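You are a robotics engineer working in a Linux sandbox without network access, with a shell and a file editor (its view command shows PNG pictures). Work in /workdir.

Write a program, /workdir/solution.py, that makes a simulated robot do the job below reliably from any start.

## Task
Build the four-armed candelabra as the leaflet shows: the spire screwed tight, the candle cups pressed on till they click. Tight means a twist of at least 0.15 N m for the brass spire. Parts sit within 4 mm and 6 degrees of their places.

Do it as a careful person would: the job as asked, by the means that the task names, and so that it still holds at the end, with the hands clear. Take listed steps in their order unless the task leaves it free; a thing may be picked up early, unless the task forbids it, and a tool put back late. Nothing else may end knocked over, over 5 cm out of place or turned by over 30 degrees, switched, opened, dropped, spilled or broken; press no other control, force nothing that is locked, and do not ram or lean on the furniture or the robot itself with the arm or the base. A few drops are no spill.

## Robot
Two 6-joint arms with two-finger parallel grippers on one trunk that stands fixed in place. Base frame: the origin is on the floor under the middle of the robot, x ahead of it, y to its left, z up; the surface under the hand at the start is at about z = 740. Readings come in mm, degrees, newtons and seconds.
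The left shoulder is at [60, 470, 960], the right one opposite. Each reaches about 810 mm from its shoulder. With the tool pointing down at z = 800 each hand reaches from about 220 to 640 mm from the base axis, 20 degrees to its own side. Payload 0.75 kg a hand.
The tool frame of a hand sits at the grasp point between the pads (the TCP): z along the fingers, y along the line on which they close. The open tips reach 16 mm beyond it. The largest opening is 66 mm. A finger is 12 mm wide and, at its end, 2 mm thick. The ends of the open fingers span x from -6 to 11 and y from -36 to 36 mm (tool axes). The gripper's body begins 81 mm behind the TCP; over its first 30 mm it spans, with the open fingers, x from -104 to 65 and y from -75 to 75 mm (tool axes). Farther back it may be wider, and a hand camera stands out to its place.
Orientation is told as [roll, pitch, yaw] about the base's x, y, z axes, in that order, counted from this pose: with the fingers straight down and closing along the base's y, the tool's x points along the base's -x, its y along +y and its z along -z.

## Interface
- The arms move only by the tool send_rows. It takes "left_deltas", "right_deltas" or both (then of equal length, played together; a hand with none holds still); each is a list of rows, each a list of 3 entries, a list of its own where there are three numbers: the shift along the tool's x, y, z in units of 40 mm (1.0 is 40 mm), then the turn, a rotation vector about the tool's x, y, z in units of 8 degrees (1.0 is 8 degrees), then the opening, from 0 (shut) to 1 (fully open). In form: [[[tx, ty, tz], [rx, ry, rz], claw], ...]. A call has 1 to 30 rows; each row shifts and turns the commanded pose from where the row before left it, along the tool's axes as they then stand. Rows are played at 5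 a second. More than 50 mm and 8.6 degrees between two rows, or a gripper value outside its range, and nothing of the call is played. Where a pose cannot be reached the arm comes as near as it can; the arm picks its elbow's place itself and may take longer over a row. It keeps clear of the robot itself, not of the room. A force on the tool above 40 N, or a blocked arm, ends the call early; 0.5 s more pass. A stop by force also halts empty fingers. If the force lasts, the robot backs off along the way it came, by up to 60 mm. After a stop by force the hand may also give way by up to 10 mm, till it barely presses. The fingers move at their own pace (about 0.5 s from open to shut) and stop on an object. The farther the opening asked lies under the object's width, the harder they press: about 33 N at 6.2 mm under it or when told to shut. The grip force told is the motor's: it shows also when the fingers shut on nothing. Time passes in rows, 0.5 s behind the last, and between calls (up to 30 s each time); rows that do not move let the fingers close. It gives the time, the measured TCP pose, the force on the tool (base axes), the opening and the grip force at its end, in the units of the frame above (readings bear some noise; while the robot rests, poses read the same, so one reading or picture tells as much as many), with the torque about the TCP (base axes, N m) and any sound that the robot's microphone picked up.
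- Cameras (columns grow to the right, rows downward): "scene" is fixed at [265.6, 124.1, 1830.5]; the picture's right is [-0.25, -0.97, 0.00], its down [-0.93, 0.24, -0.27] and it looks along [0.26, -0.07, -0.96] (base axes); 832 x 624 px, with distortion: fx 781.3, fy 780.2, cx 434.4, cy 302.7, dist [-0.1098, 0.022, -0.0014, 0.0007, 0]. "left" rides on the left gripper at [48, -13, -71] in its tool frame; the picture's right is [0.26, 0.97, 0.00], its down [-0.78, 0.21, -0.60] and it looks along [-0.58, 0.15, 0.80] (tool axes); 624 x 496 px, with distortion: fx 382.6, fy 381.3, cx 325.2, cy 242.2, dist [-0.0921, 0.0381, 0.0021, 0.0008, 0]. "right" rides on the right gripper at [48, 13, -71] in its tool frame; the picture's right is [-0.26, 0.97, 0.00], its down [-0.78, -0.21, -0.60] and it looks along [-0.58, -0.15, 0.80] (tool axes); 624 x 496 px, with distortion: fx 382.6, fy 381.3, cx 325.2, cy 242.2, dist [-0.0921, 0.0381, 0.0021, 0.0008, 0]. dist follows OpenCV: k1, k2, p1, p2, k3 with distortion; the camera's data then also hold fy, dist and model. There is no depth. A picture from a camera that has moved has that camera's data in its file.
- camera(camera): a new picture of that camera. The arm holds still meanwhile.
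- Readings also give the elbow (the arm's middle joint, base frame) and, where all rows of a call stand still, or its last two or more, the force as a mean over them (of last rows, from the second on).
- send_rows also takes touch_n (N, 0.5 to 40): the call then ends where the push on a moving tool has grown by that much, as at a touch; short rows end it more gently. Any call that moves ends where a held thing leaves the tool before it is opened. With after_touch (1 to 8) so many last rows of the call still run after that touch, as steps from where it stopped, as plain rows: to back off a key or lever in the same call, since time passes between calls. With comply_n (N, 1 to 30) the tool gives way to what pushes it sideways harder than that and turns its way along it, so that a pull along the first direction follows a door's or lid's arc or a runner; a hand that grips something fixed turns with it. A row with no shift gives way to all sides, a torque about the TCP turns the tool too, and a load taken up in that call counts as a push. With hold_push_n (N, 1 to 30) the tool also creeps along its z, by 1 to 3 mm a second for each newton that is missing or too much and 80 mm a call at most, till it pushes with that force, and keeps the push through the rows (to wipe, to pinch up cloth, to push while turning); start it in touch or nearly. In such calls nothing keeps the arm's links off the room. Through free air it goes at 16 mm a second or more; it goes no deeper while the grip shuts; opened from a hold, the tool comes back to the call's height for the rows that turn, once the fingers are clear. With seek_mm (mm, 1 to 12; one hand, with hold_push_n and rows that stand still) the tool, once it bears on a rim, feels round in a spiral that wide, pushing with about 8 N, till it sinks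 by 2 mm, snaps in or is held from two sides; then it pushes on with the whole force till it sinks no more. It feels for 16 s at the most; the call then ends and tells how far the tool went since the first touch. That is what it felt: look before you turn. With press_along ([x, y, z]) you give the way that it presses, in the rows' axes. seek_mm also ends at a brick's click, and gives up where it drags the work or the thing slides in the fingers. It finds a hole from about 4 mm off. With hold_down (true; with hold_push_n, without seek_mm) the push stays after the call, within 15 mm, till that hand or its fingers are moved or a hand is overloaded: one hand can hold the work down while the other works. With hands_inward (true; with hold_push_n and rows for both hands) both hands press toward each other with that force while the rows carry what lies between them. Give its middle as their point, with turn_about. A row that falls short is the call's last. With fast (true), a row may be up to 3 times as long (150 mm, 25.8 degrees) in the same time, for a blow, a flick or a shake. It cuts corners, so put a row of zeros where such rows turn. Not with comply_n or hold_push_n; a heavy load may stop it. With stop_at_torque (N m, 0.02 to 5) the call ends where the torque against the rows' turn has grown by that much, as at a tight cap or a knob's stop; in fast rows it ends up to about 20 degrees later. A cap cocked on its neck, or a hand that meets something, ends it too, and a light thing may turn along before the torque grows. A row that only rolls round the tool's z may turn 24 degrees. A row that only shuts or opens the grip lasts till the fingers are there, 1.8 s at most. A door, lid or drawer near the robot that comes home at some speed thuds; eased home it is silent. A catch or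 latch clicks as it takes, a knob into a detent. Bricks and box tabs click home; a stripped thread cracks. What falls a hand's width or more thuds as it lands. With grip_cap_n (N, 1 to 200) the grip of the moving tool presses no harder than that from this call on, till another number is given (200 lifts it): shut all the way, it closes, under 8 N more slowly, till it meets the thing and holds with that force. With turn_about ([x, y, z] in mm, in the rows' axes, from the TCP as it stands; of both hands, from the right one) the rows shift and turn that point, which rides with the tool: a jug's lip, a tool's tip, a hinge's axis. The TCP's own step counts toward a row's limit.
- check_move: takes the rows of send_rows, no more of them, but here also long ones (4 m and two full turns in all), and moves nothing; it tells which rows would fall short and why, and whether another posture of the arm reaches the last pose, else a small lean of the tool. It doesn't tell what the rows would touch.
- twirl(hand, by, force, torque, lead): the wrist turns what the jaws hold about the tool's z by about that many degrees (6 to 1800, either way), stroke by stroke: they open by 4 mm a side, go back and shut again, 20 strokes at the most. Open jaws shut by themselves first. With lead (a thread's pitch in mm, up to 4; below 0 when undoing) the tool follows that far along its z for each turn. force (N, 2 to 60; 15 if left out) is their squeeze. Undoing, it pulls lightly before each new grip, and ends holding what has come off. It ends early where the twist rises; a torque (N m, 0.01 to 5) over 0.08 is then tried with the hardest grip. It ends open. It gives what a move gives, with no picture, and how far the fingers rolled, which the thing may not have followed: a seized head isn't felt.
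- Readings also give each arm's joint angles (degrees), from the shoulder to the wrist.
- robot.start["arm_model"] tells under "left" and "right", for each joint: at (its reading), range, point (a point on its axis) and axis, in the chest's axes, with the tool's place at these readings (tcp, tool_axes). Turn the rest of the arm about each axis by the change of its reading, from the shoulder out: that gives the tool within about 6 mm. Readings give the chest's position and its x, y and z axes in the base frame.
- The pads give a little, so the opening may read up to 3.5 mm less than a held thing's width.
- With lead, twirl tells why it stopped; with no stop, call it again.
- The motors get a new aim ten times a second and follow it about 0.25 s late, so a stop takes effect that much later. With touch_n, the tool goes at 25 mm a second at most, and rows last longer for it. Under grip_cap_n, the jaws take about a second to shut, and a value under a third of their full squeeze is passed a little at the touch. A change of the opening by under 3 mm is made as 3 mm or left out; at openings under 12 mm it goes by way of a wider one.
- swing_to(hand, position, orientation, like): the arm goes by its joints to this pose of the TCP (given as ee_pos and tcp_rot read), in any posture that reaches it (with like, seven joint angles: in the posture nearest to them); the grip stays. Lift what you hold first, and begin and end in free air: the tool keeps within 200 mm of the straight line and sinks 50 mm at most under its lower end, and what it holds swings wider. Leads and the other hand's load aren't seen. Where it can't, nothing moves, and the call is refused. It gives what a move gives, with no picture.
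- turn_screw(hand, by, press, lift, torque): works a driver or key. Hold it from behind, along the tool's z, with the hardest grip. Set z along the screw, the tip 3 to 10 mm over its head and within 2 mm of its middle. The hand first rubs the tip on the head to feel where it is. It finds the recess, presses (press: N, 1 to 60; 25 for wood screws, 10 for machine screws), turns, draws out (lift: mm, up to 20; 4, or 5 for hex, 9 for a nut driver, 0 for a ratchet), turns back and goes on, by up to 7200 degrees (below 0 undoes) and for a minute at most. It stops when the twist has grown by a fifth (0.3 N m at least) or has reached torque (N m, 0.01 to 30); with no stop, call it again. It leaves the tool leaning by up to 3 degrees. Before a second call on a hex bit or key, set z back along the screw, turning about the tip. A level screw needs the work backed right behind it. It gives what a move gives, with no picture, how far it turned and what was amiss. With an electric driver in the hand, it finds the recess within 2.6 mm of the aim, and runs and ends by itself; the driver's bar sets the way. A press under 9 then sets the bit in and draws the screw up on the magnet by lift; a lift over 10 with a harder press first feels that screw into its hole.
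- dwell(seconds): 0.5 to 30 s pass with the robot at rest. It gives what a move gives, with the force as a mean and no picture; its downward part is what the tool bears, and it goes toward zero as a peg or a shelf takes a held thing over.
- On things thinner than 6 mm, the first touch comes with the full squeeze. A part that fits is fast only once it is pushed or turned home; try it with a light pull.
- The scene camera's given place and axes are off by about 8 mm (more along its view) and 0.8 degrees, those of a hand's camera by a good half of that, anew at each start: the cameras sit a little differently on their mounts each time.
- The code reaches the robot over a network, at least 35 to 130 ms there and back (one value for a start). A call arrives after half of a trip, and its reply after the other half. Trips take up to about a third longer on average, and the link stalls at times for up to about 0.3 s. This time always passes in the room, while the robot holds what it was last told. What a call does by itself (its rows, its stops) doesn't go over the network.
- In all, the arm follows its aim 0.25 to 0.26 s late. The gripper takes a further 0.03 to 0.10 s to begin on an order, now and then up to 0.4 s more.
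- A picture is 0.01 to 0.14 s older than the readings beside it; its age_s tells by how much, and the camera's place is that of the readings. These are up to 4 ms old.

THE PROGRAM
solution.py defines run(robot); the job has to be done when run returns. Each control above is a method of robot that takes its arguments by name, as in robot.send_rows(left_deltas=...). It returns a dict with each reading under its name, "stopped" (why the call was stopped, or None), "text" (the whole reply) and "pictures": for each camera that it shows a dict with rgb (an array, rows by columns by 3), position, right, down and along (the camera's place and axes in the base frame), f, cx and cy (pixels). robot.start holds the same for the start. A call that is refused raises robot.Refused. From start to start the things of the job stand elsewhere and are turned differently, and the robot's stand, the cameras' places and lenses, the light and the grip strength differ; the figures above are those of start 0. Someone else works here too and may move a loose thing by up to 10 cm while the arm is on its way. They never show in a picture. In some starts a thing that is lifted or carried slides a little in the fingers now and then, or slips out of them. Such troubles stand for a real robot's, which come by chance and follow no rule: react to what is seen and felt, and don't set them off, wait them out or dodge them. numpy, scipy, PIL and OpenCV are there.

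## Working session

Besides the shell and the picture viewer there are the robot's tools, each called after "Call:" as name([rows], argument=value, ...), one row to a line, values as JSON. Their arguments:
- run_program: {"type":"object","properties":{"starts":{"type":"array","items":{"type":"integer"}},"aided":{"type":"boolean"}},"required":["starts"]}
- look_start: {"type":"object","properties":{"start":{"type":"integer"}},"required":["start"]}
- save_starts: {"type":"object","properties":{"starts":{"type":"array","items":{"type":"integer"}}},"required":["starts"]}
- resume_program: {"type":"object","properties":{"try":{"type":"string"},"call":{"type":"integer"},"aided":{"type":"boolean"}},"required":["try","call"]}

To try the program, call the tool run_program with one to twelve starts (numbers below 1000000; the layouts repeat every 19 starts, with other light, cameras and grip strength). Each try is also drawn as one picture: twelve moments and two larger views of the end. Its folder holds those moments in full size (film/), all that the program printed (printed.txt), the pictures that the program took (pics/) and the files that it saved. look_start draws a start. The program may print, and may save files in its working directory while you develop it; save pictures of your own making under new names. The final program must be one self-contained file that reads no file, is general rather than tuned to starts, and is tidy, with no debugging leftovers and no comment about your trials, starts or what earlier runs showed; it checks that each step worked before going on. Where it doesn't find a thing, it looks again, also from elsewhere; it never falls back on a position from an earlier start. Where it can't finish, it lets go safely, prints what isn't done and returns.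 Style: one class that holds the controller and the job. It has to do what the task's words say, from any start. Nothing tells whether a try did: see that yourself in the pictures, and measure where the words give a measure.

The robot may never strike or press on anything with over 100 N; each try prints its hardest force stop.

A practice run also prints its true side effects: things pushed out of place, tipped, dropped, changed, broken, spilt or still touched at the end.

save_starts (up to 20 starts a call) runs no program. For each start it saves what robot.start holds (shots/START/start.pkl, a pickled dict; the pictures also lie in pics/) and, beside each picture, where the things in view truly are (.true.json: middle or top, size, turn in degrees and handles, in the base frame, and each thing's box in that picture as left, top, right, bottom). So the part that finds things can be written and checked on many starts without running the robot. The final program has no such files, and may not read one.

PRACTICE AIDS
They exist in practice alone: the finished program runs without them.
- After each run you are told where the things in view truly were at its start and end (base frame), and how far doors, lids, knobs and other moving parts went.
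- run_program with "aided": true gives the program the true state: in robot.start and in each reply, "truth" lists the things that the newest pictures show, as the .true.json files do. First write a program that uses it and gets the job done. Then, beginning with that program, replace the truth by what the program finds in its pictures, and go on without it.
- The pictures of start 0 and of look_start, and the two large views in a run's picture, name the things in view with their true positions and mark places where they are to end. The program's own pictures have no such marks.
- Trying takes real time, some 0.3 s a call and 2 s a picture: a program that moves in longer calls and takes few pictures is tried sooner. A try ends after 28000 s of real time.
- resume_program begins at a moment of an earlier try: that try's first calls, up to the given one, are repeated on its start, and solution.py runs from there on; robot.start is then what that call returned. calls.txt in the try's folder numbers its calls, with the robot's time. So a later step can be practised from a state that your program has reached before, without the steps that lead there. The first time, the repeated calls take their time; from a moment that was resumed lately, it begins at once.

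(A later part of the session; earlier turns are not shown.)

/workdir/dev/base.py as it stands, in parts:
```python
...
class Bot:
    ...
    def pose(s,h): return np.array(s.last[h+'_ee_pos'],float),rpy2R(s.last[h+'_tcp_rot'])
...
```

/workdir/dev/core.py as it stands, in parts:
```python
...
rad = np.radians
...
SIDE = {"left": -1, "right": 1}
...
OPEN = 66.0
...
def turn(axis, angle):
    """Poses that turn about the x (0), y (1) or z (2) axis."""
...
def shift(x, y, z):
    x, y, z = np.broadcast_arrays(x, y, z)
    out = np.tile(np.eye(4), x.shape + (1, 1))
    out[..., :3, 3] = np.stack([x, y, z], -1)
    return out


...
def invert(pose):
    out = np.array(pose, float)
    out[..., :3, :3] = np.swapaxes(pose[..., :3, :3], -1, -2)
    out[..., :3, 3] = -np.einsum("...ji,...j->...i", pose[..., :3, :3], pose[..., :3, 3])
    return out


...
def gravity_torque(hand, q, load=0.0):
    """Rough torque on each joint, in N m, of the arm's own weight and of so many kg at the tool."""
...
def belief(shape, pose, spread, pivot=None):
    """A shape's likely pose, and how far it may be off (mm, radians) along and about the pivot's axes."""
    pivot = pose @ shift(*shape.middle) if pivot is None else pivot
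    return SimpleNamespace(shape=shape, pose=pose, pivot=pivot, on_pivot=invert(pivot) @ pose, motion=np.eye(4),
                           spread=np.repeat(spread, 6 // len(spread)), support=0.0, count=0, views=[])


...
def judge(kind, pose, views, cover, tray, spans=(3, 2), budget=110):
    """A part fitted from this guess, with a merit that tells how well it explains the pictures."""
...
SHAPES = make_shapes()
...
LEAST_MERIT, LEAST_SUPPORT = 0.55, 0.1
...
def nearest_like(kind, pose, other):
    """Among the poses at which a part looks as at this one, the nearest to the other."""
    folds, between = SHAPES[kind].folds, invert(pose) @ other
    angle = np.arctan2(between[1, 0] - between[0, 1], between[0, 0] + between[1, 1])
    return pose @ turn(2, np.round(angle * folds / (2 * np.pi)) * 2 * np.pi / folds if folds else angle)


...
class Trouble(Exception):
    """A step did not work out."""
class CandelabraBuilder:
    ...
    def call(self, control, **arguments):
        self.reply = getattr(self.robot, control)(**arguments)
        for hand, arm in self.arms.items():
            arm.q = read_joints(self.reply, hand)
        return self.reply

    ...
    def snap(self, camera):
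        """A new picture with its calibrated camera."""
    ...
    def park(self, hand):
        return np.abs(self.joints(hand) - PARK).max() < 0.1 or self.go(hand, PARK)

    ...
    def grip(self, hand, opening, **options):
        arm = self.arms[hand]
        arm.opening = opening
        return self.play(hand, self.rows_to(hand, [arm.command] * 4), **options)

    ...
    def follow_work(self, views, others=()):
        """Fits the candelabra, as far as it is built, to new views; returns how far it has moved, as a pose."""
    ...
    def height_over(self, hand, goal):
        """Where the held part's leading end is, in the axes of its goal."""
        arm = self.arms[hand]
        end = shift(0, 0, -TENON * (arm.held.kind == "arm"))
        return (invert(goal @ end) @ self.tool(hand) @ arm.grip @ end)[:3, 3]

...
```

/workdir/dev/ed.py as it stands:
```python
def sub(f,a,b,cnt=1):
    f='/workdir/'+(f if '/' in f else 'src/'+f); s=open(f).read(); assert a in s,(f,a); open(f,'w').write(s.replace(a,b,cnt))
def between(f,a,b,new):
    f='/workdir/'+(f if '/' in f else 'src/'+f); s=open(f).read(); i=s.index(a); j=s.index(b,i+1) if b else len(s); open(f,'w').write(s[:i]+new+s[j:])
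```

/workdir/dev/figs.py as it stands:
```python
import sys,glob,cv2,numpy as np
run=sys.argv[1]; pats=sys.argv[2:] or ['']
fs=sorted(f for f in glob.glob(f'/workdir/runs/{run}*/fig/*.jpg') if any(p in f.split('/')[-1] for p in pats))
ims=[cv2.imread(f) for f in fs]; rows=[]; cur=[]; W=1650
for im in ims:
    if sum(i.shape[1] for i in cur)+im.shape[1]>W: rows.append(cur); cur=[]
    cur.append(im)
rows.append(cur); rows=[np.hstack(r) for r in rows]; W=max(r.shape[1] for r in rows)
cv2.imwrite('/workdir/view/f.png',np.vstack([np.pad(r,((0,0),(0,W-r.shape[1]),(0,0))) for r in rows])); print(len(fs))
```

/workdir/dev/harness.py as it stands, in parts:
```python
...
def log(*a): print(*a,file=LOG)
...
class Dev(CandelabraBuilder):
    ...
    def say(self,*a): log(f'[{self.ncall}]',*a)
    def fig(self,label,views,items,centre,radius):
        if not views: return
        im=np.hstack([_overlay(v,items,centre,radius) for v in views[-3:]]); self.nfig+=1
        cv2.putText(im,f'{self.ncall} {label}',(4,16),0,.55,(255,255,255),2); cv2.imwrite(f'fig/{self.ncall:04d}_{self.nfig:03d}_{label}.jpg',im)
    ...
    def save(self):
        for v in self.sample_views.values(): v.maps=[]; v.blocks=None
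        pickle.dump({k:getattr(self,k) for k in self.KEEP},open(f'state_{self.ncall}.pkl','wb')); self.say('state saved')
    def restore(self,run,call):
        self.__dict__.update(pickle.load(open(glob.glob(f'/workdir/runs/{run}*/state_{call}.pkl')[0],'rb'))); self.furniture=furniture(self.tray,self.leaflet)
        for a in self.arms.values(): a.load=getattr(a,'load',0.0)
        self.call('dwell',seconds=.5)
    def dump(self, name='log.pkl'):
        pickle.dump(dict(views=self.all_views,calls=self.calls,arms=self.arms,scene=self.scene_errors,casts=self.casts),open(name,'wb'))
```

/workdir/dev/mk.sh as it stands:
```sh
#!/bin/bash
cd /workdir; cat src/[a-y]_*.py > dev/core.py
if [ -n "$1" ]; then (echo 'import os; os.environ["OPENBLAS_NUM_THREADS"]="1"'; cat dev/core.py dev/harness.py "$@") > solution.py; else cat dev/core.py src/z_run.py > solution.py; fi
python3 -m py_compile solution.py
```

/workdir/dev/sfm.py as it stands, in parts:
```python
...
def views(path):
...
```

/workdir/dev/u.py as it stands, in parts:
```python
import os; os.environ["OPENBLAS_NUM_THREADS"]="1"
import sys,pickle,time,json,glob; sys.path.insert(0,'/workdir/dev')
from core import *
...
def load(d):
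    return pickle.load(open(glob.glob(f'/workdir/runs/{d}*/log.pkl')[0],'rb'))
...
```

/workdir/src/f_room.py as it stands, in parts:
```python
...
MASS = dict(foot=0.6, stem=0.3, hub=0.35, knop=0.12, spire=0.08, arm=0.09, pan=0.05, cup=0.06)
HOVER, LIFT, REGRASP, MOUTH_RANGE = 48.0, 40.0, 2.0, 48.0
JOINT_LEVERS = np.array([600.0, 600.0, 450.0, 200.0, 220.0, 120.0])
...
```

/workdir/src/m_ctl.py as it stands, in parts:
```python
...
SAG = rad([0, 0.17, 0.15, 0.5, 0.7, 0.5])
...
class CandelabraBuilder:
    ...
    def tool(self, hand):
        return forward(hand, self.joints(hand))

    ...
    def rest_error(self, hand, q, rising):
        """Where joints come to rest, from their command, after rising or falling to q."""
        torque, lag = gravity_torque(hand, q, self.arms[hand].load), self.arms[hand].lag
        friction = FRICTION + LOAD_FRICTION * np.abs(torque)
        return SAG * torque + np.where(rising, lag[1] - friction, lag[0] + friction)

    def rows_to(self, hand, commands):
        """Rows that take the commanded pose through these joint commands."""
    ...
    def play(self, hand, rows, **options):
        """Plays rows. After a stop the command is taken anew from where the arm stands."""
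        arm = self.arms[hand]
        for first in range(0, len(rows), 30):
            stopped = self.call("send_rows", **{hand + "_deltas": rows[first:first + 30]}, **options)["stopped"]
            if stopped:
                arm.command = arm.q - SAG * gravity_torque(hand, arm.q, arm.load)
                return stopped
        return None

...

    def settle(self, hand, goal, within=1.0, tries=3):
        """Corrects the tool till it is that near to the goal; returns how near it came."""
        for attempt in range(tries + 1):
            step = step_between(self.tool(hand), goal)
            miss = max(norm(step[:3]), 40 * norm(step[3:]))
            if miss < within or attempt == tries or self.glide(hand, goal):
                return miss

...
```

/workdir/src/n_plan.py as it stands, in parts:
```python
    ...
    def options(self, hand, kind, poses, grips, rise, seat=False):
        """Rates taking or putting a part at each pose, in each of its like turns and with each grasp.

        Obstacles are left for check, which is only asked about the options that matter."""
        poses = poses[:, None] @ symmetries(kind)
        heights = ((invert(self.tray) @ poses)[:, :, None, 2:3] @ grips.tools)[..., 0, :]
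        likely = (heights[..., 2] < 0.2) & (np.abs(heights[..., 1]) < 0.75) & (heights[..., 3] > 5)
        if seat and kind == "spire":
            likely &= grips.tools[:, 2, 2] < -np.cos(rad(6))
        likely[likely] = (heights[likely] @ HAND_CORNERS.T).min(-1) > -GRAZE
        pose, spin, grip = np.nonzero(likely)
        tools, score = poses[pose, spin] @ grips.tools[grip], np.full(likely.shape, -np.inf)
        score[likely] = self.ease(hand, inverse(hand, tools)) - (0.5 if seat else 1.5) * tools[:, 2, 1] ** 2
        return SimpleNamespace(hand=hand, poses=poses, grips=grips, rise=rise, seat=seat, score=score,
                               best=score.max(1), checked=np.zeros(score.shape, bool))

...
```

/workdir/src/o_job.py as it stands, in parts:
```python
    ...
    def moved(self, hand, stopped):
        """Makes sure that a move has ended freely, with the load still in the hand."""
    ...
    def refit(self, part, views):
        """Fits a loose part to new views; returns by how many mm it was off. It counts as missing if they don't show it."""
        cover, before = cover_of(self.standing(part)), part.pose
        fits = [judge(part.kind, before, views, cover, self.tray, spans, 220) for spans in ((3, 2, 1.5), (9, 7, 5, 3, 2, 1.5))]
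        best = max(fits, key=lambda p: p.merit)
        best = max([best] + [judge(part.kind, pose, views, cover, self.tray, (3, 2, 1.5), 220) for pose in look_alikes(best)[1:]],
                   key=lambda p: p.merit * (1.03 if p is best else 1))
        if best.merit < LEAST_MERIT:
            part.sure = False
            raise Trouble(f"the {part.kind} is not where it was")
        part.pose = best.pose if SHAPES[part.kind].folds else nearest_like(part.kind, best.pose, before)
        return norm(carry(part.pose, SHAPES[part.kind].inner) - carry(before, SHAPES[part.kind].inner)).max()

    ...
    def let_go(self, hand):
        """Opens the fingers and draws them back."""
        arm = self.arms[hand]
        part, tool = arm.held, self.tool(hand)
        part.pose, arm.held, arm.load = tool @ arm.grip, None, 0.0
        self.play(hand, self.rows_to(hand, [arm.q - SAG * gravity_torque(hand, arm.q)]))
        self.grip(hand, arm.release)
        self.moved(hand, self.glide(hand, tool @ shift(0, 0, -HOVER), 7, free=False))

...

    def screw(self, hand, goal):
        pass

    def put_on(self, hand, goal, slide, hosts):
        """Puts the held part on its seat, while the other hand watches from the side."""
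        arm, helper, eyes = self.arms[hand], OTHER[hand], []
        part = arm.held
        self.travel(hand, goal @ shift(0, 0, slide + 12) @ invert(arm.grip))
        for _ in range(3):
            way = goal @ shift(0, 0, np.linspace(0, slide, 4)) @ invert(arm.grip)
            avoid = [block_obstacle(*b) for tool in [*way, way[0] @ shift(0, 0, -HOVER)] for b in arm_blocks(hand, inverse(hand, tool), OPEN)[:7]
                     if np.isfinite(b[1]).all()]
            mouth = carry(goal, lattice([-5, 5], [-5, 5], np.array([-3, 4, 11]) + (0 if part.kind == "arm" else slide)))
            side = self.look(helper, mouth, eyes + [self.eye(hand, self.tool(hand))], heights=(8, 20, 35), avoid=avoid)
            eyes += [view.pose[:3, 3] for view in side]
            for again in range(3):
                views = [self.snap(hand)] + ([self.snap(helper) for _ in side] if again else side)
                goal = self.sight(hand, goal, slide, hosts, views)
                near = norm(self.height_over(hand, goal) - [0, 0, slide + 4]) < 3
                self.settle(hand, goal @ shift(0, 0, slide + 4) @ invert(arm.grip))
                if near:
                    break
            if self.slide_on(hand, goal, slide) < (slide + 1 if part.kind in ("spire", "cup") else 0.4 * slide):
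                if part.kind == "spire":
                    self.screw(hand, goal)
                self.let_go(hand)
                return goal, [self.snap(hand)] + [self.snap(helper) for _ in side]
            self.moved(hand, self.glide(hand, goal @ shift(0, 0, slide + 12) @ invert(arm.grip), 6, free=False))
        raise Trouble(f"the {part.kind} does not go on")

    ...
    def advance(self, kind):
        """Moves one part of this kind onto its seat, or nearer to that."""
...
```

View /workdir/view/f.png

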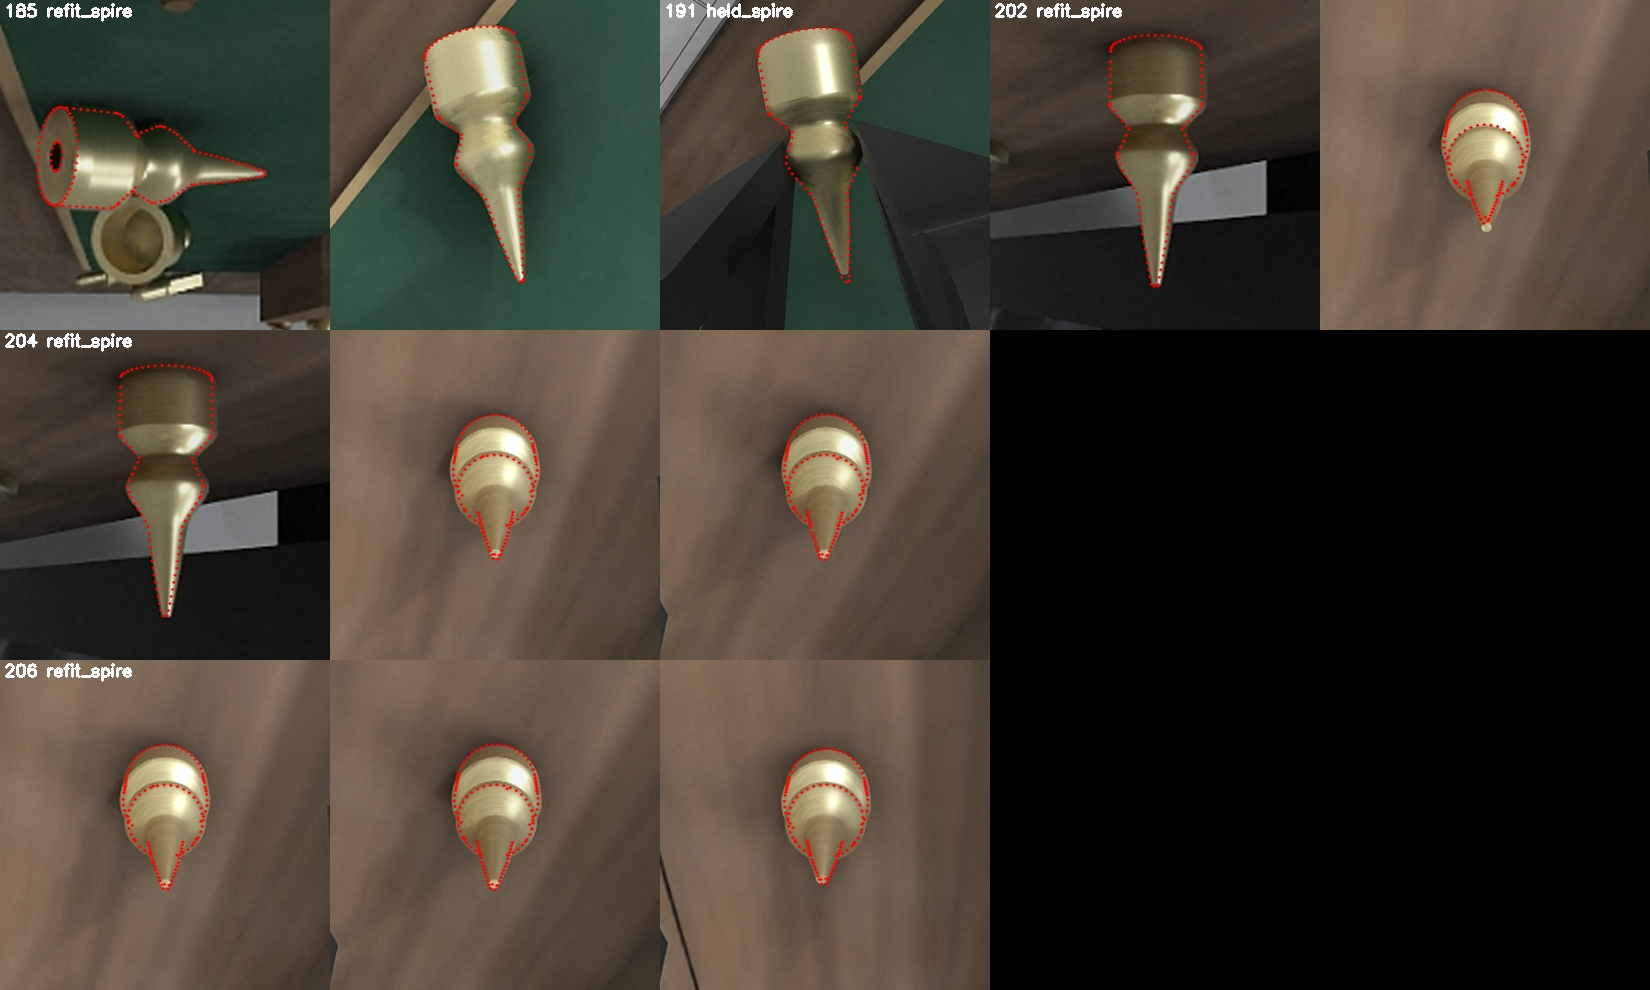

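```bash
cd /workdir && python3 - <<'E'
import sys; sys.path.insert(0,'/workdir/dev')
from ed import *
sub('o_job.py',"        if best.merit < LEAST_MERIT:\n","        if min(best.merit, judge(part.kind, best.pose, views[-1:], cover, self.tray, (1.5,), 400).merit) < LEAST_MERIT / 2:\n")
E
cat > dev/exp7.py <<'E'
class X(Dev):
    def screw(self,hand,goal):
        self.goal=goal; self.KEEP+=('goal',); self.save(); raise Trouble('stop here')
def run(robot):
    b=X(robot)
    try:
        b.restore('018',198)
        for kind in ('spire',):
            for i in range(4):
                if any(p.kind==kind for p in b.built): break
                b.advance(kind); b.save()
    except Exception: log(traceback.format_exc())
    finally: b.say(f't={time.time()-b.t0:.0f} cpu={time.process_time():.0f}'); b.dump()
E
dev/mk.sh dev/exp7.py
```

```text
(no output)
```

Call:
resume_program(try="018_start7", call=198, aided=true)

```text
start 7: the program ran to its end; ended at 392 s after 36 calls; force stops 0; side effects: cd spire is still touched; picture: runs/019_start7/film.png
truly, at the start (base frame, mm): candelabra foot middle [507.0, -108.0, 845.0], turned 171.0 degrees; baluster stem middle [441.0, 325.0, 773.0], turned -162.0 degrees; four-way hub middle [606.0, 181.0, 772.0], turned -45.0 degrees; copper knop middle [540.0, 77.0, 769.0], turned -91.0 degrees; scroll arm middle [507.0, 269.0, 781.0], turned 79.0 degrees; drip pan middle [451.0, -244.0, 765.0], turned -90.0 degrees; scroll arm middle [614.0, 312.0, 757.0], turned 72.0 degrees; drip pan middle [451.0, -334.0, 765.0], turned -90.0 degrees; scroll arm middle [483.0, 54.0, 760.0], turned 160.0 degrees; drip pan middle [536.0, -244.0, 765.0], turned -90.0 degrees; scroll arm middle [402.0, 128.0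, 755.0], turned -12.0 degrees; drip pan middle [536.0, -334.0, 765.0], turned -90.0 degrees; brass spire middle [613.0, -97.0, 763.0], turned 74.0 degrees; candle cup middle [613.0, 21.0, 765.0], turned 146.0 degrees; candle cup middle [596.0, -311.0, 765.0], turned 114.0 degrees; candle cup middle [573.0, -428.0, 758.0], turned -104.0 degrees
truly, at the end (base frame, mm): candelabra foot middle [332.0, 9.0, 833.0], turned 179.0 degrees; baluster stem middle [331.0, 8.0, 807.0], turned 178.0 degrees; four-way hub middle [332.0, 9.0, 860.0], turned -88.0 degrees; copper knop middle [332.0, 9.0, 897.0], turned -131.0 degrees; scroll arm middle [507.0, 269.0, 781.0], turned 79.0 degrees; drip pan middle [451.0, -244.0, 765.0], turned -90.0 degrees; scroll arm middle [614.0, 312.0, 756.0], turned 72.0 degrees; drip pan middle [451.0, -334.0, 765.0], turned -90.0 degrees; scroll arm middle [483.0, 54.0, 760.0], turned 160.0 degrees; drip pan middle [536.0, -244.0, 765.0], turned -90.0 degrees; scroll arm middle [402.0, 128.0, 755.0], turned -12.0 degrees; drip pan middle [536.0, -334.0, 765.0], turned -90.0 degrees; brass spire middle [332.0, 9.0, 949.0], turned -111.0 degrees; candle cup middle [613.0, 21.0, 765.0], turned 146.0 degrees; candle cup middle [596.0, -311.0, 764.0], turned 115.0 degrees; candle cup middle [573.0, -428.0, 758.0], turned -109.0 degrees
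```

```bash
cd /workdir && grep -v '^  File\|^    ' runs/019*/log.txt; python3 dev/figs.py 019 sight held
```

```text
[199] take spire [ 291. -179.  737.] right tilt 1 0 w 17.0 score 0.2 seat t=2
[203]   refit spire [0.63, 0.62, 0.73] [-0.6  1.2  2. ][1.8 1.4 0. ] low 1.6
[205]   refit spire [0.58, 0.52, 0.78] [-0.2  0.3  0. ][-0.6 -0.4  0. ] low 1.8
[208]   gripped 18.0
[210]   rose 40.3 [-0.04, -1.06, -6.05]   held gap 18.0 F 29.8 sup 0.26 n 87 [-1.3  0.3 -0.5][ 0.5  0.6 -0.3]
[214]   work sup 0.29 n 608 [ 0.1 -0.3  1.1][-0.2 -0.1 -0.1] slack [1.3 0.8 1.1]
[214]   sight seat 0.30/354 [-0.1  0.2  0.9][-0.1  0.1 -0. ] held 0.46/300 [-0.3  0.1 -0.9][ 0.2  1.8 -0.1] at [-0.7 -1.5 24.1]
[219]   work sup 0.30 n 602 [-0.5  0.   0.4][-0.1  0.  -0.1] slack [0.9 0.9 1.6]
[219]   sight seat 0.35/300 [0.  0.1 0.6][ 0.  0. -0.] held 0.45/310 [-0.   0.  -0.2][ 0.  0. -0.] at [ 0.1 -0.1 16. ]
[234]   slide 12 [ 0.1 -0.1 16. ] [ 0.8 -0.4 11.4] [ 0.8 -0.3 11.5] [ 0.7 -0.4 11.5] [ 2.3 -0.5 11.5] [-0.7 -1.   9.5] [ 0.  -1.3  5.8] [ 0.3 -1.3  5.7] [ 0.2 -1.3  5.8] [ 0.2 -1.3  5.7] [ 0.3 -1.3  5.8] [-0.  -1.4  5.8] [ 0.1 -1.3  5.7] [ 0.2 -1.4  5.8] [ 0.3 -1.3  5.7] [ 0.3 -1.2  5.8]
[234] state saved
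Traceback (most recent call last):
<run_path>.Trouble: stop here

[234] t=93 cpu=3
3
```

View /workdir/view/f.png

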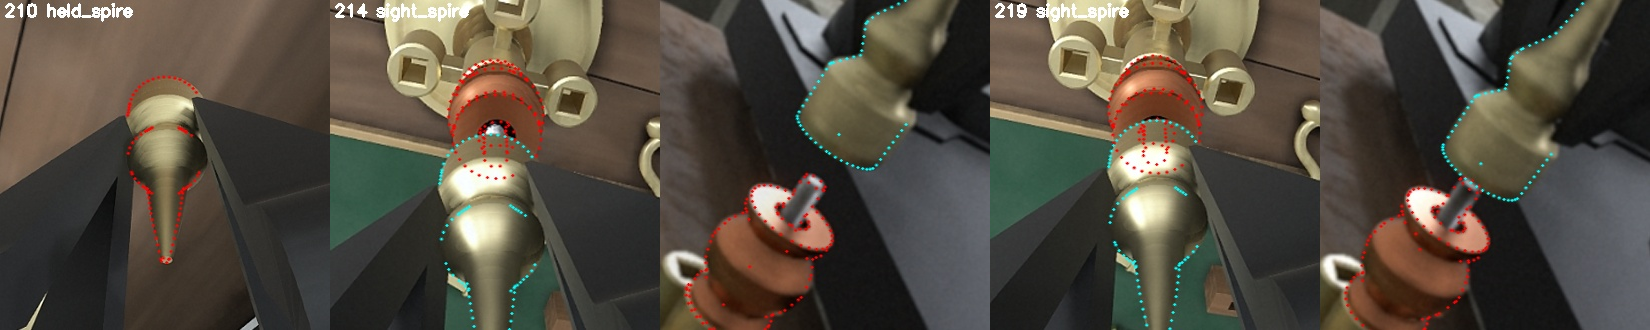

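```bash
cd /workdir && cat > dev/exp7.py <<'E'
def run(robot):
    b=Dev(robot)
    try:
        b.restore('019',234); h='right'; a=b.arms[h]
        def show(r):
            b.say(b.height_over(h,b.goal),np.degrees(a.q).round(1),'err',np.degrees(a.q-a.command).round(2),r['time_s'],r['stopped'],{k:v for k,v in r.items() if not k.startswith(('left','chest','pictures','truth','text','right_joint','right_elbow','right_ee','right_tcp'))})
            b.say([l for l in r['text'].split('\n') if not l.startswith(('left_','right_','chest','time'))])
        for i in range(4):
            r=b.call('twirl',hand=h,by=360,lead=1.5,torque=0.25,force=20); show(r)
            v=[b.snap(h),b.snap('left')]; p=a.held; s=belief(SHAPES['spire'],b.goal@shift(0,0,3),(1.5,1.5,4,.04,.04,.04)); g=b.follow_work(v,[s])@b.goal; b.say('spire at',(invert(g)@s.pose)[:3,3]); b.goal=g
            b.fig('tw',s.views,[(s.shape,s.pose)],s.pose[:3,3],45)
        b.save()
    except Exception: log(traceback.format_exc())
    finally: b.say(f't={time.time()-b.t0:.0f} cpu={time.process_time():.0f}'); b.dump()
E
dev/mk.sh dev/exp7.py
```

```text
(no output)
```

Call:
resume_program(try="019_start7", call=234, aided=true)

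```text
start 7: the program ran to its end; ended at 522 s after 13 calls; force stops 0; side effects: none; picture: runs/020_start7/film.png
truly, at the start (base frame, mm): candelabra foot middle [507.0, -108.0, 845.0], turned 171.0 degrees; baluster stem middle [441.0, 325.0, 773.0], turned -162.0 degrees; four-way hub middle [606.0, 181.0, 772.0], turned -45.0 degrees; copper knop middle [540.0, 77.0, 769.0], turned -91.0 degrees; scroll arm middle [507.0, 269.0, 781.0], turned 79.0 degrees; drip pan middle [451.0, -244.0, 765.0], turned -90.0 degrees; scroll arm middle [614.0, 312.0, 757.0], turned 72.0 degrees; drip pan middle [451.0, -334.0, 765.0], turned -90.0 degrees; scroll arm middle [483.0, 54.0, 760.0], turned 160.0 degrees; drip pan middle [536.0, -244.0, 765.0], turned -90.0 degrees; scroll arm middle [402.0, 128.0, 755.0], turned -12.0 degrees; drip pan middle [536.0, -334.0, 765.0], turned -90.0 degrees; brass spire middle [613.0, -97.0, 763.0], turned 74.0 degrees; candle cup middle [613.0, 21.0, 765.0], turned 146.0 degrees; candle cup middle [596.0, -311.0, 765.0], turned 114.0 degrees; candle cup middle [573.0, -428.0, 758.0], turned -104.0 degrees
truly, at the end (base frame, mm): candelabra foot middle [332.0, 9.0, 833.0], turned 179.0 degrees; baluster stem middle [332.0, 8.0, 807.0], turned 178.0 degrees; four-way hub middle [332.0, 9.0, 860.0], turned -88.0 degrees; copper knop middle [332.0, 9.0, 897.0], turned -131.0 degrees; scroll arm middle [507.0, 269.0, 781.0], turned 79.0 degrees; drip pan middle [451.0, -244.0, 765.0], turned -90.0 degrees; scroll arm middle [614.0, 312.0, 756.0], turned 72.0 degrees; drip pan middle [451.0, -334.0, 765.0], turned -90.0 degrees; scroll arm middle [483.0, 54.0, 760.0], turned 160.0 degrees; drip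 pan middle [536.0, -244.0, 765.0], turned -90.0 degrees; scroll arm middle [402.0, 128.0, 755.0], turned -12.0 degrees; drip pan middle [536.0, -334.0, 765.0], turned -90.0 degrees; brass spire middle [332.0, 9.0, 949.0], turned 118.0 degrees; candle cup middle [613.0, 21.0, 765.0], turned 146.0 degrees; candle cup middle [596.0, -311.0, 764.0], turned 115.0 degrees; candle cup middle [573.0, -428.0, 758.0], turned -109.0 degrees
```

```bash
cd /workdir && grep -v '^  File\|^    ' runs/020*/log.txt; python3 dev/figs.py 020
```

```text
[236]    STOP twirl the arm has no room for the strokes
[236] [ 2.2 -1.1  5.8] [ 60.9  41.7  46.5  -1.4  89.1 175.3] err [ -0.7   0.7   0.1   0.3   0.6 143.8] 420.2 the arm has no room for the strokes {'stopped': 'the arm has no room for the strokes', 'time_s': 420.2, 'right_wrist_force': [6.8, 12.8, 6.9], 'right_ft_torque': [-0.16, 0.04, 0.04], 'right_finger_gap': 18.4, 'right_grip_force': 16.9, 'fingers rolled': 134.0, 'strokes': 5}
[236] ['fingers rolled: 134.0', 'strokes: 5', 'stopped: the arm has no room for the strokes']
[238]   work sup 0.30 n 597 [ 0.9 -0.2 -1. ][-0.   0.1  0.2] slack [1.7 0.4 0.5]
[238] spire at [-0.1 -0.3  5.3]
[239]    STOP twirl the arm has no room for the strokes
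[239] [0.8 0.3 7. ] [ 60.7  41.7  46.4  -0.8  89.4 175.1] err [ -0.9   0.7   0.    0.9   0.9 143.6] 440.8 the arm has no room for the strokes {'stopped': 'the arm has no room for the strokes', 'time_s': 440.8, 'right_wrist_force': [-5.6, -10.1, 0.3], 'right_ft_torque': [0.1, -0.14, 0.06], 'right_finger_gap': 18.7, 'right_grip_force': 17.0, 'fingers rolled': 3.0, 'strokes': 3}
[239] ['fingers rolled: 3.0', 'strokes: 3', 'stopped: the arm has no room for the strokes']
[241]   work sup 0.30 n 600 [ 0.  -0.3  0.1][-0.  0. -0.] slack [1.8 0.2 0.4]
[241] spire at [-0.1 -0.2  5.4]
[242]    STOP twirl the force on the tool changed by as much as was asked; the commanded pose is now the measured one
[242] [-1.8 -0.2 42.4] [ 60.6  42.8  37.6  -0.7  97.6 166.1] err [ -1.1   1.8  -8.8   1.    9.1 134.6] 485.4 the force on the tool changed by as much as was asked; the commanded pose is now the measured one {'stopped': 'the force on the tool changed by as much as was asked; the commanded pose is now the measured one', 'time_s': 485.4, 'right_wrist_force': [-5.9, -10.7, -5.2], 'right_ft_torque': [0.1, -0.03, 0.0], 'right_finger_gap': 66.0, 'right_grip_force': 0.1, 'fingers rolled': 2.0, 'strokes': 2}
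[242] ['stopped: the force on the tool changed by as much as was asked; the commanded pose is now the measured one', 'fingers rolled: 2.0', 'strokes: 2']
[244]   work sup 0.31 n 598 [-0.1  0.  -0.2][-0. -0. -0.] slack [1.6 0.1 0. ]
[244] spire at [ 0.2 -0.2  6.4]
[245]    STOP twirl the force on the tool changed by as much as was asked; the commanded pose is now the measured one
[245] [-3.5 -1.7 77.3] [ 60.   47.   22.8   0.3 108.1 175. ] err [ -1.6   6.  -23.6   2.   19.6 143.4] 521.7 the force on the tool changed by as much as was asked; the commanded pose is now the measured one {'stopped': 'the force on the tool changed by as much as was asked; the commanded pose is now the measured one', 'time_s': 521.7, 'right_wrist_force': [-5.5, -8.8, -4.7], 'right_ft_torque': [0.12, -0.02, 0.0], 'right_finger_gap': 66.0, 'right_grip_force': 0.1, 'fingers rolled': 0.0, 'strokes': 0}
[245] ['stopped: the force on the tool changed by as much as was asked; the commanded pose is now the measured one', 'fingers rolled: 0.0', 'strokes: 0']
[247]   work sup 0.32 n 601 [-0.  -0.2  0. ][0.  0.  0.1] slack [ 1.5 -0.  -0. ]
[247] spire at [ 0.1 -0.2  5.9]
[247] state saved
[247] t=139 cpu=1
4
```

```bash
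cd /workdir && python3 - <<'E'
import sys; sys.path.insert(0,'/workdir/dev')
from ed import *
sub('m_ctl.py','''    def settle(self''','''    def roll(self, hand, angle, pace=23.0, **options):
        """Rolls the tool round its z till the last joint has this angle, by pace degrees a row."""
        arm = self.arms[hand]
        change = np.degrees(angle - SIDE[hand] * arm.command[5])
        count = int(abs(change) / pace) + 1
        arm.command = np.r_[arm.command[:5], SIDE[hand] * angle]
        rows = [[[0, 0, 0], [0, 0, by / 8], arm.opening / OPEN] for by in [change / count] * count + [0, 0]]
        return self.play(hand, rows, **options)

    def settle(self''')
sub('dev/harness.py',"    def dump(self","""    def truth(self,name):
        t=self.robot.camera(camera='scene').get('truth') or []; self.ncall+=1
        return [(np.round(x['centre'],1).tolist(),x.get('turned_deg',x.get('turn',x.get('yaw_deg',list(x))))) for x in t if name in x['name']]
    def dump(self""")
E
python3 -c "
import json,glob
print(json.load(open(glob.glob('/workdir/shots/*/pics/*scene.true.json')[0])) if glob.glob('/workdir/shots/*/pics/*scene.true.json') else glob.glob('/workdir/shots/*/*')[:5])" | cut -c1-600
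cat > dev/exp7.py <<'E'
def run(robot):
    b=Dev(robot)
    try:
        b.restore('019',234); h='right'; a=b.arms[h]; b.park('left')
        def show(w):
            r=b.reply; b.say(w,b.height_over(h,b.goal),np.degrees(a.q[5]).round(1),'err',np.degrees(a.q-a.command).round(2),r.get(h+'_mean force'),r[h+'_ft_torque'],r[h+'_finger_gap'],r[h+'_grip_force'])
        for i in range(10):
            b.roll(h,rad(0),23); show('half')
            b.roll(h,rad(150),23); show('turned'); b.say(b.truth('spire'))
            b.grip(h,28); b.roll(h,rad(-150))
            T=nearest_like('spire',b.goal@turn(0,np.pi)@shift(0,0,-(26.5+6+5-0.8*i)),b.tool(h)); m=b.settle(h,T); show(f'open {m:.1f}')
            b.grip(h,0); show('shut'); b.save()
    except Exception: log(traceback.format_exc())
    finally: b.say(f't={time.time()-b.t0:.0f} cpu={time.process_time():.0f}'); b.dump()
E
dev/mk.sh dev/exp7.py; python3 - <<'E'
import pickle,sys; sys.path.insert(0,'/workdir/dev')
from u import *
s=pickle.load(open('/workdir/runs/019_start7/state_234.pkl','rb')); print(invert(s['arms']['right'].grip))
E
```

```text
{'time_s': 0.0, 'things': [{'name': 'candelabra foot', 'centre': [481.0, -72.0, 845.0], 'size': [126.0, 126.0, 185.0], 'yaw': 119.0, 'tilt': 0, 'foot_top_z': [752.0, 937.0], 'box': [447, 286, 536, 373]}, {'name': 'baluster stem', 'centre': [484.0, 359.0, 773.0], 'size': [38.0, 38.0, 66.0], 'yaw': 86.0, 'tilt': 0, 'foot_top_z': [740.0, 806.0], 'box': [164, 318, 196, 349]}, {'name': 'four-way hub', 'centre': [623.0, 227.0, 772.0], 'size': [77.0, 77.0, 40.0], 'yaw': 99.0, 'tilt': 0, 'foot_top_z': [752.0, 792.0], 'box': [250, 209, 306, 266]}, {'name': 'copper knop', 'centre': [549.0, 145.0, 769.0]
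[[-0.9  0.5  0.  -1.9]
 [ 0.5  0.9 -0.   0.8]
 [-0.   0.  -1.  31.2]
 [ 0.   0.   0.   1. ]]
```

```bash
cd /workdir && python3 - <<'E'
import sys; sys.path.insert(0,'/workdir/dev')
from ed import *
sub('dev/harness.py',"x.get('turned_deg',x.get('turn',x.get('yaw_deg',list(x))))","x.get('yaw'),x.get('tilt')")
E
dev/mk.sh dev/exp7.py
```

```text
(no output)
```

Call:
resume_program(try="019_start7", call=234, aided=true)

```text
start 7: the program ran to its end; ended at 540 s after 83 calls; force stops 0; side effects: cd spire is still touched; picture: runs/021_start7/film.png
truly, at the start (base frame, mm): candelabra foot middle [507.0, -108.0, 845.0], turned 171.0 degrees; baluster stem middle [441.0, 325.0, 773.0], turned -162.0 degrees; four-way hub middle [606.0, 181.0, 772.0], turned -45.0 degrees; copper knop middle [540.0, 77.0, 769.0], turned -91.0 degrees; scroll arm middle [507.0, 269.0, 781.0], turned 79.0 degrees; drip pan middle [451.0, -244.0, 765.0], turned -90.0 degrees; scroll arm middle [614.0, 312.0, 757.0], turned 72.0 degrees; drip pan middle [451.0, -334.0, 765.0], turned -90.0 degrees; scroll arm middle [483.0, 54.0, 760.0], turned 160.0 degrees; drip pan middle [536.0, -244.0, 765.0], turned -90.0 degrees; scroll arm middle [402.0, 128.0, 755.0], turned -12.0 degrees; drip pan middle [536.0, -334.0, 765.0], turned -90.0 degrees; brass spire middle [613.0, -97.0, 763.0], turned 74.0 degrees; candle cup middle [613.0, 21.0, 765.0], turned 146.0 degrees; candle cup middle [596.0, -311.0, 765.0], turned 114.0 degrees; candle cup middle [573.0, -428.0, 758.0], turned -104.0 degrees
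truly, at the end (base frame, mm): candelabra foot middle [348.0, 9.0, 833.0], turned -177.0 degrees; baluster stem middle [347.0, 8.0, 807.0], turned -178.0 degrees; four-way hub middle [348.0, 9.0, 860.0], turned -84.0 degrees; copper knop middle [348.0, 9.0, 897.0], turned -129.0 degrees; scroll arm middle [507.0, 269.0, 781.0], turned 79.0 degrees; drip pan middle [451.0, -244.0, 765.0], turned -90.0 degrees; scroll arm middle [615.0, 312.0, 756.0], turned 72.0 degrees; drip pan middle [451.0, -334.0, 765.0], turned -90.0 degrees; scroll arm middle [483.0, 54.0, 760.0], turned 160.0 degrees; drip pan middle [536.0, -244.0, 765.0], turned -90.0 degrees; scroll arm middle [402.0, 128.0, 755.0], turned -12.0 degrees; drip pan middle [536.0, -334.0, 765.0], turned -90.0 degrees; brass spire middle [348.0, 9.0, 943.0], turned -136.0 degrees; candle cup middle [613.0, 21.0, 765.0], turned 146.0 degrees; candle cup middle [596.0, -311.0, 764.0], turned 115.0 degrees; candle cup middle [573.0, -428.0, 758.0], turned -109.0 degrees
```

```bash
cd /workdir && grep -v '^  File\|^    \|saved' runs/021*/log.txt
```

```text
[237] half [ 2.3 -1.6  6.1] 0.7 err [-0.6  0.3  0.8 -0.   0.3  0.7] [-6.92, -13.77, 0.48] [0.11, 0.05, -0.23] 18.4 30.5
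[238] turned [ 0.3 -1.9  5.6] 149.7 err [-0.6  0.3  0.8 -0.1  0.4 -0.3] [0.44, -3.18, 5.98] [-0.29, 0.36, 0.13] 18.4 30.0
[239] [([332.0, 9.0, 949.0], 101.0, 0)]
[243] open 0.7 [-0.6  0.1  6.8] -150.6 err [ 0.2 -0.2  2.3  0.1 -1.  -0.5] [-8.44, -13.96, -3.43] [0.0, -0.07, 0.05] 28.6 0.0
[244] shut [-0.8 -0.4  6.6] -150.6 err [ 0.1  0.3  1.5  0.2 -0.3 -0.5] [-7.51, -12.57, -0.65] [0.04, 0.03, 0.08] 18.4 29.8
[245] half [ 1.3 -1.1  6.3] -0.3 err [ 0.1  0.4  1.3  0.2 -0.3 -0.3] [-5.17, -9.64, -0.13] [0.06, 0.17, 0.1] 18.4 30.0
[246] turned [-1.  -1.4  5.9] 149.4 err [ 0.1  0.5  1.2  0.2 -0.  -0.6] [-6.64, -12.24, 0.63] [0.14, -0.07, 0.15] 18.4 30.1
[247] [([332.0, 9.0, 948.0], -101.0, 0)]
[251] open 0.7 [-0.7 -0.   5. ] -149.3 err [-0.4  0.2  1.8  0.1 -0.5 -0.1] [-8.23, -15.13, -3.65] [0.04, 0.0, 0.02] 28.6 0.1
[252] shut [-0.9 -0.5  5. ] -149.3 err [-0.5  0.2  1.7 -0.  -0.4 -0.1] [-5.59, -11.86, -0.69] [0.15, -0.02, -0.08] 18.0 30.3
[253] half [ 1.1 -1.4  4.4] -0.5 err [-0.5  0.6  1.1 -0.1 -0.2 -0.5] [-4.35, -10.03, 0.35] [0.25, 0.12, 0.12] 18.0 30.0
[254] turned [-0.9 -1.8  4. ] 149.6 err [-0.5  0.7  0.9 -0.1  0.1 -0.4] [2.32, 2.13, 4.83] [-0.22, 0.12, 0.11] 18.0 30.5
[255] [([332.0, 9.0, 947.0], -40.0, 0)]
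[258] open 0.8 [-0.6  0.4  5.4] -150.1 err [-0.4  1.8  0.8 -0.  -0.4 -0.1] [10.2, 17.45, 2.69] [-0.09, -0.04, -0.12] 27.9 0.1
[259] shut [-1.1 -0.4  5.4] -150.1 err [-0.4  1.8  0.8 -0.1 -0.3 -0.1] [7.96, 13.26, 0.48] [-0.09, 0.0, -0.1] 18.4 30.2
[260] half [ 0.5 -2.1  5.3] -0.6 err [-0.4  1.7  1.1 -0.2 -0.6 -0.6] [1.25, 0.17, -1.83] [0.23, -0.13, 0.16] 18.4 30.1
[261] turned [-1.7 -2.2  4.8] 149.4 err [-0.5  1.7  1.2 -0.1 -0.5 -0.6] [7.46, 10.63, 0.24] [-0.06, 0.12, 0.15] 18.4 30.2
[262] [([332.0, 8.0, 946.0], 21.0, 0)]
[266] open 0.5 [-0.4  0.8  3.5] -150.0 err [-0.4  1.8  0.9 -0.1 -0.6  0. ] [8.17, 15.37, 1.54] [0.01, -0.14, -0.06] 28.6 0.1
[267] shut [-1.5 -0.9  3.6] -150.0 err [-0.5  1.8  0.9 -0.1 -0.3  0. ] [5.69, 9.02, 0.02] [-0.06, -0.02, -0.13] 18.4 30.2
[268] half [-2.2 -2.6  3. ] -0.6 err [-0.6  1.9  1.  -0.2  0.1 -0.6] [-3.76, -9.11, -5.29] [0.3, -0.02, 0.09] 18.0 30.5
[269] turned [-4.7 -2.2  2.3] 149.5 err [-0.5  1.9  1.1 -0.2  0.3 -0.5] [0.77, -0.38, -0.34] [0.09, -0.19, 0.1] 18.0 30.5
[270] [([331.0, 6.0, 946.0], 81.0, 0)]
[273] open 0.9 [-1.1  1.   3.5] -149.9 err [ 0.3  0.   1.9  0.1 -0.6  0.1] [-8.2, -12.72, -2.93] [-0.11, 0.07, -0.08] 28.2 0.0
[274] shut [-2.1 -2.3  2.7] -150.1 err [-0.1  0.2  1.8  0.1 -0.2 -0.1] [-8.46, -14.38, -0.47] [0.09, -0.08, -0.09] 18.4 29.7
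[275] half [-2.2 -2.3  2.7] -0.4 err [-0.   0.6  1.1  0.1  0.7 -0.4] [-5.35, -9.93, 1.91] [0.0, -0.03, 0.11] 18.0 30.3
[276] turned [-2.3 -0.9  1.6] 149.5 err [ 0.1  0.8  0.8  0.1  0.6 -0.5] [-8.57, -14.43, 0.14] [0.25, -0.16, 0.14] 18.0 29.8
[277] [([331.0, 6.0, 945.0], 145.0, 0)]
[280] open 0.6 [0.2 0.3 2.3] -150.1 err [-0.4  2.   0.5  0.1 -0.2 -0.1] [8.86, 15.58, 1.71] [-0.06, -0.04, -0.05] 28.2 0.0
[281] shut [-1.1 -2.4  2.6] -150.1 err [-0.6  1.9  0.8 -0.2 -0.1 -0.1] [9.03, 13.98, 1.92] [-0.17, 0.09, -0.01] 18.4 30.0
[282] half [-3.3 -1.3  2.5] -0.7 err [-0.5  1.6  1.3  0.   0.3 -0.7] [6.59, 10.43, 2.61] [0.08, 0.0, 0.11] 18.4 30.3
[283] turned [-2.3 -0.5  1.2] 149.4 err [-0.3  1.7  1.3 -0.1 -0.3 -0.6] [2.87, 2.54, -1.92] [-0.16, 0.12, 0.12] 18.0 30.3
[284] [([330.0, 5.0, 944.0], -69.0, 0)]
[289] open 2.5 [-1.   0.8  3.9] -149.9 err [-0.4  2.1  1.2 -0.1  0.  -0.3] [0.74, -0.31, -4.2] [0.12, -0.02, 0.12] 28.2 0.0
[290] shut [-1.5 -1.7  4.1] -149.9 err [-0.6  2.   1.4 -0.1  0.1 -0.3] [6.07, 8.0, -1.09] [0.01, -0.08, 0.08] 18.4 30.1
[291] half [-1.4 -0.9  4.7] -0.8 err [-0.5  1.8  1.6 -0.1  0.1 -0.8] [3.71, 5.24, 0.86] [0.03, -0.13, 0.12] 18.4 30.1
[292] turned [0.1 2.5 3.6] 149.6 err [-0.1  1.9  1.6 -0.1 -0.6 -0.4] [-0.5, -2.09, -3.19] [0.09, 0.02, 0.13] 18.4 30.3
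[293] [([329.0, 9.0, 943.0], 10.0, 0)]
[298] open 1.1 [-1.  -0.2 -0.1] -150.3 err [-0.5  0.1  1.1 -0.  -0.8 -0.5] [2.18, 2.41, 3.2] [-0.04, 0.12, 0.06] 28.2 0.0
[299] shut [-0.3  1.2 -0.2] -150.1 err [-0.3  0.1  1.1 -0.1 -1.  -0.3] [-2.22, -5.62, 0.71] [0.39, 0.07, 0.12] 18.4 30.1
[300] half [-2.4  1.5 -0.4] -0.7 err [-0.2  0.3  0.9  0.   0.  -0.7] [1.61, 1.82, 7.85] [-0.17, 0.27, 0.24] 18.0 30.3
[301]    STOP send_rows stopped in row 7 (right hand): the held thing left the tool; the commanded pose is now the measured one
[301] turned [-0.5 11.3 -0.7] 143.0 err [ 0.   1.5  0.6  0.  -0.   0. ] None [-0.2, 0.2, 0.14] 0.0 21.8
[302] [([326.0, 0.0, 944.0], -155.0, 2)]
[307] open 20.1 [  0.4 -19.7   2.6] -148.3 err [-3.1  0.2 -0.4 -1.4 -0.1  0.5] [4.16, -7.23, 7.58] [0.05, 0.15, -0.07] 27.2 0.1
[308] shut [  1.7 -16.7   1.4] -148.3 err [-2.8  0.3 -0.3 -1.2 -0.5  0.5] [8.75, 1.7, 10.03] [-0.06, 0.17, -0.15] 0.0 22.4
[309] half [-4.2  7.6 -7.6] -0.2 err [-0.6  1.1 -0.1 -0.3  0.8 -0.2] [-1.58, -6.89, 3.28] [0.1, -0.13, 0.09] 0.0 22.8
[310] turned [ -3.3  16.3 -10.4] 149.5 err [ 0.1  1.2  0.2  0.  -0.2 -0.5] [1.9, 4.2, 2.78] [-0.29, 0.0, 0.13] 0.0 22.4
[311] [([333.0, -4.0, 948.0], -133.0, 6)]
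[316] open 11.9 [-1.5 13.  -1.4] -148.6 err [1.  2.5 1.4 0.2 0.2 0.2] [-4.01, -1.99, -6.13] [0.01, -0.02, -0.12] 28.2 0.1
[317] shut [1.  9.5 3.2] -148.6 err [0.6 2.5 0.6 0.1 0.4 0.2] [0.18, 3.44, -2.84] [-0.15, 0.01, -0.09] 0.0 22.9
[317] t=400 cpu=1
```

```bash
cd /workdir && python3 - <<'E'
import sys; sys.path.insert(0,'/workdir/dev')
from ed import *
sub('n_plan.py',"likely &= grips.tools[:, 2, 2] < -np.cos(rad(6))","likely &= (grips.tools[:, 2, 2] < -np.cos(rad(6))) & (grips.tools[:, 2, 3] < 24)")
sub('m_ctl.py','''    def roll(self''','''    def relax(self, hand):
        """Takes the strain off the joints, so that the arm neither creeps nor springs away."""
        arm = self.arms[hand]
        neutral = (self.rest_error(hand, arm.q, True) + self.rest_error(hand, arm.q, False)) / 2
        self.play(hand, self.rows_to(hand, [arm.q - neutral]))

    def roll(self''')
sub('m_ctl.py',"                arm.command = arm.q - SAG * gravity_torque(hand, arm.q, arm.load)\n","                arm.command = arm.q\n")
sub('o_job.py',"        self.play(hand, self.rows_to(hand, [arm.q - SAG * gravity_torque(hand, arm.q)]))\n","        self.relax(hand)\n")
between('o_job.py',"    def screw(self","    def put_on",'''    def screw(self, hand, goal):
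        """Turns the spire, which is held on the rod's tip, stroke by stroke till it is tight. Returns its seat."""
        arm = self.arms[hand]
        spire, arm.held, arm.load = arm.held, None, 0.0
        for stroke in range(16):
            stopped = self.roll(hand, STROKE, 11, stop_at_torque=TIGHT)
            self.relax(hand)
            self.grip(hand, arm.release)
            self.moved(hand, self.roll(hand, -STROKE))
            seen = belief(SHAPES["spire"], goal @ shift(0, 0, max(6 - 0.8 * stroke, 0)), (1.5, 1.5, 3, 0.02, 0.02, 0.02))
            goal = self.follow_work([self.snap(hand)], [seen]) @ goal
            self.note(stroke, stopped, goal, seen)
            self.settle(hand, nearest_like("spire", goal @ shift(0, 0, 20) @ turn(0, np.pi), self.tool(hand)), 0.7)
            self.relax(hand)
            self.grip(hand, 0)

''')
sub('f_room.py',"HOVER, LIFT,","STROKE, TIGHT = rad(150), 0.2\nHOVER, LIFT,")
E
cat > dev/exp7.py <<'E'
class X(Dev):
    tights=0
    def roll(self,h,angle,*a,**k):
        s=super().roll(h,angle,*a,**k); r=self.reply; m=self.arms[h]
        self.say('roll',np.degrees(m.q[5]).round(1),'err',np.degrees(m.q-m.command).round(2),r.get(h+'_mean force'),r[h+'_ft_torque'],r[h+'_finger_gap'],r[h+'_grip_force']); return s
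    def note(self,stroke,stopped,goal,seen):
        self.say('stroke',stroke,'spire at',(invert(goal)@seen.pose)[:3,3],f'{seen.support:.2f}',self.truth('spire'),'tool',(invert(goal)@self.tool('right'))[:3,3])
        self.fig('tw',seen.views,[(seen.shape,seen.pose)],seen.pose[:3,3],45)
        self.goal=goal; self.KEEP=Dev.KEEP+('goal',); self.save()
        self.tights+=bool(stopped)
        if self.tights>=3: raise Trouble('enough')
def run(robot):
    b=X(robot)
    try:
        b.restore('018',198); b.advance('spire')
    except Exception: log(traceback.format_exc())
    finally: b.say(f't={time.time()-b.t0:.0f} cpu={time.process_time():.0f}'); b.dump()
E
dev/mk.sh dev/exp7.py
```

```text
(no output)
```

Call:
resume_program(try="018_start7", call=198, aided=true)

```text
start 7: the program ran to its end; ended at 529 s after 105 calls; force stops 0; side effects: none; picture: runs/022_start7/film.png
truly, at the start (base frame, mm): candelabra foot middle [507.0, -108.0, 845.0], turned 171.0 degrees; baluster stem middle [441.0, 325.0, 773.0], turned -162.0 degrees; four-way hub middle [606.0, 181.0, 772.0], turned -45.0 degrees; copper knop middle [540.0, 77.0, 769.0], turned -91.0 degrees; scroll arm middle [507.0, 269.0, 781.0], turned 79.0 degrees; drip pan middle [451.0, -244.0, 765.0], turned -90.0 degrees; scroll arm middle [614.0, 312.0, 757.0], turned 72.0 degrees; drip pan middle [451.0, -334.0, 765.0], turned -90.0 degrees; scroll arm middle [483.0, 54.0, 760.0], turned 160.0 degrees; drip pan middle [536.0, -244.0, 765.0], turned -90.0 degrees; scroll arm middle [402.0, 128.0, 755.0], turned -12.0 degrees; drip pan middle [536.0, -334.0, 765.0], turned -90.0 degrees; brass spire middle [613.0, -97.0, 763.0], turned 74.0 degrees; candle cup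 middle [613.0, 21.0, 765.0], turned 146.0 degrees; candle cup middle [596.0, -311.0, 765.0], turned 114.0 degrees; candle cup middle [573.0, -428.0, 758.0], turned -104.0 degrees
truly, at the end (base frame, mm): candelabra foot middle [330.0, 12.0, 833.0], turned 176.0 degrees; baluster stem middle [330.0, 11.0, 807.0], turned 174.0 degrees; four-way hub middle [331.0, 12.0, 860.0], turned -91.0 degrees; copper knop middle [330.0, 12.0, 897.0], turned -74.0 degrees; scroll arm middle [507.0, 269.0, 781.0], turned 79.0 degrees; drip pan middle [451.0, -244.0, 765.0], turned -90.0 degrees; scroll arm middle [614.0, 312.0, 756.0], turned 72.0 degrees; drip pan middle [451.0, -334.0, 765.0], turned -90.0 degrees; scroll arm middle [483.0, 54.0, 760.0], turned 160.0 degrees; drip pan middle [536.0, -244.0, 765.0], turned -90.0 degrees; scroll arm middle [402.0, 128.0, 755.0], turned -12.0 degrees; drip pan middle [536.0, -334.0, 765.0], turned -90.0 degrees; brass spire middle [330.0, 12.0, 944.0], turned -56.0 degrees; candle cup middle [613.0, 21.0, 765.0], turned 146.0 degrees; candle cup middle [596.0, -311.0, 764.0], turned 115.0 degrees; candle cup middle [573.0, -428.0, 758.0], turned -109.0 degrees
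```

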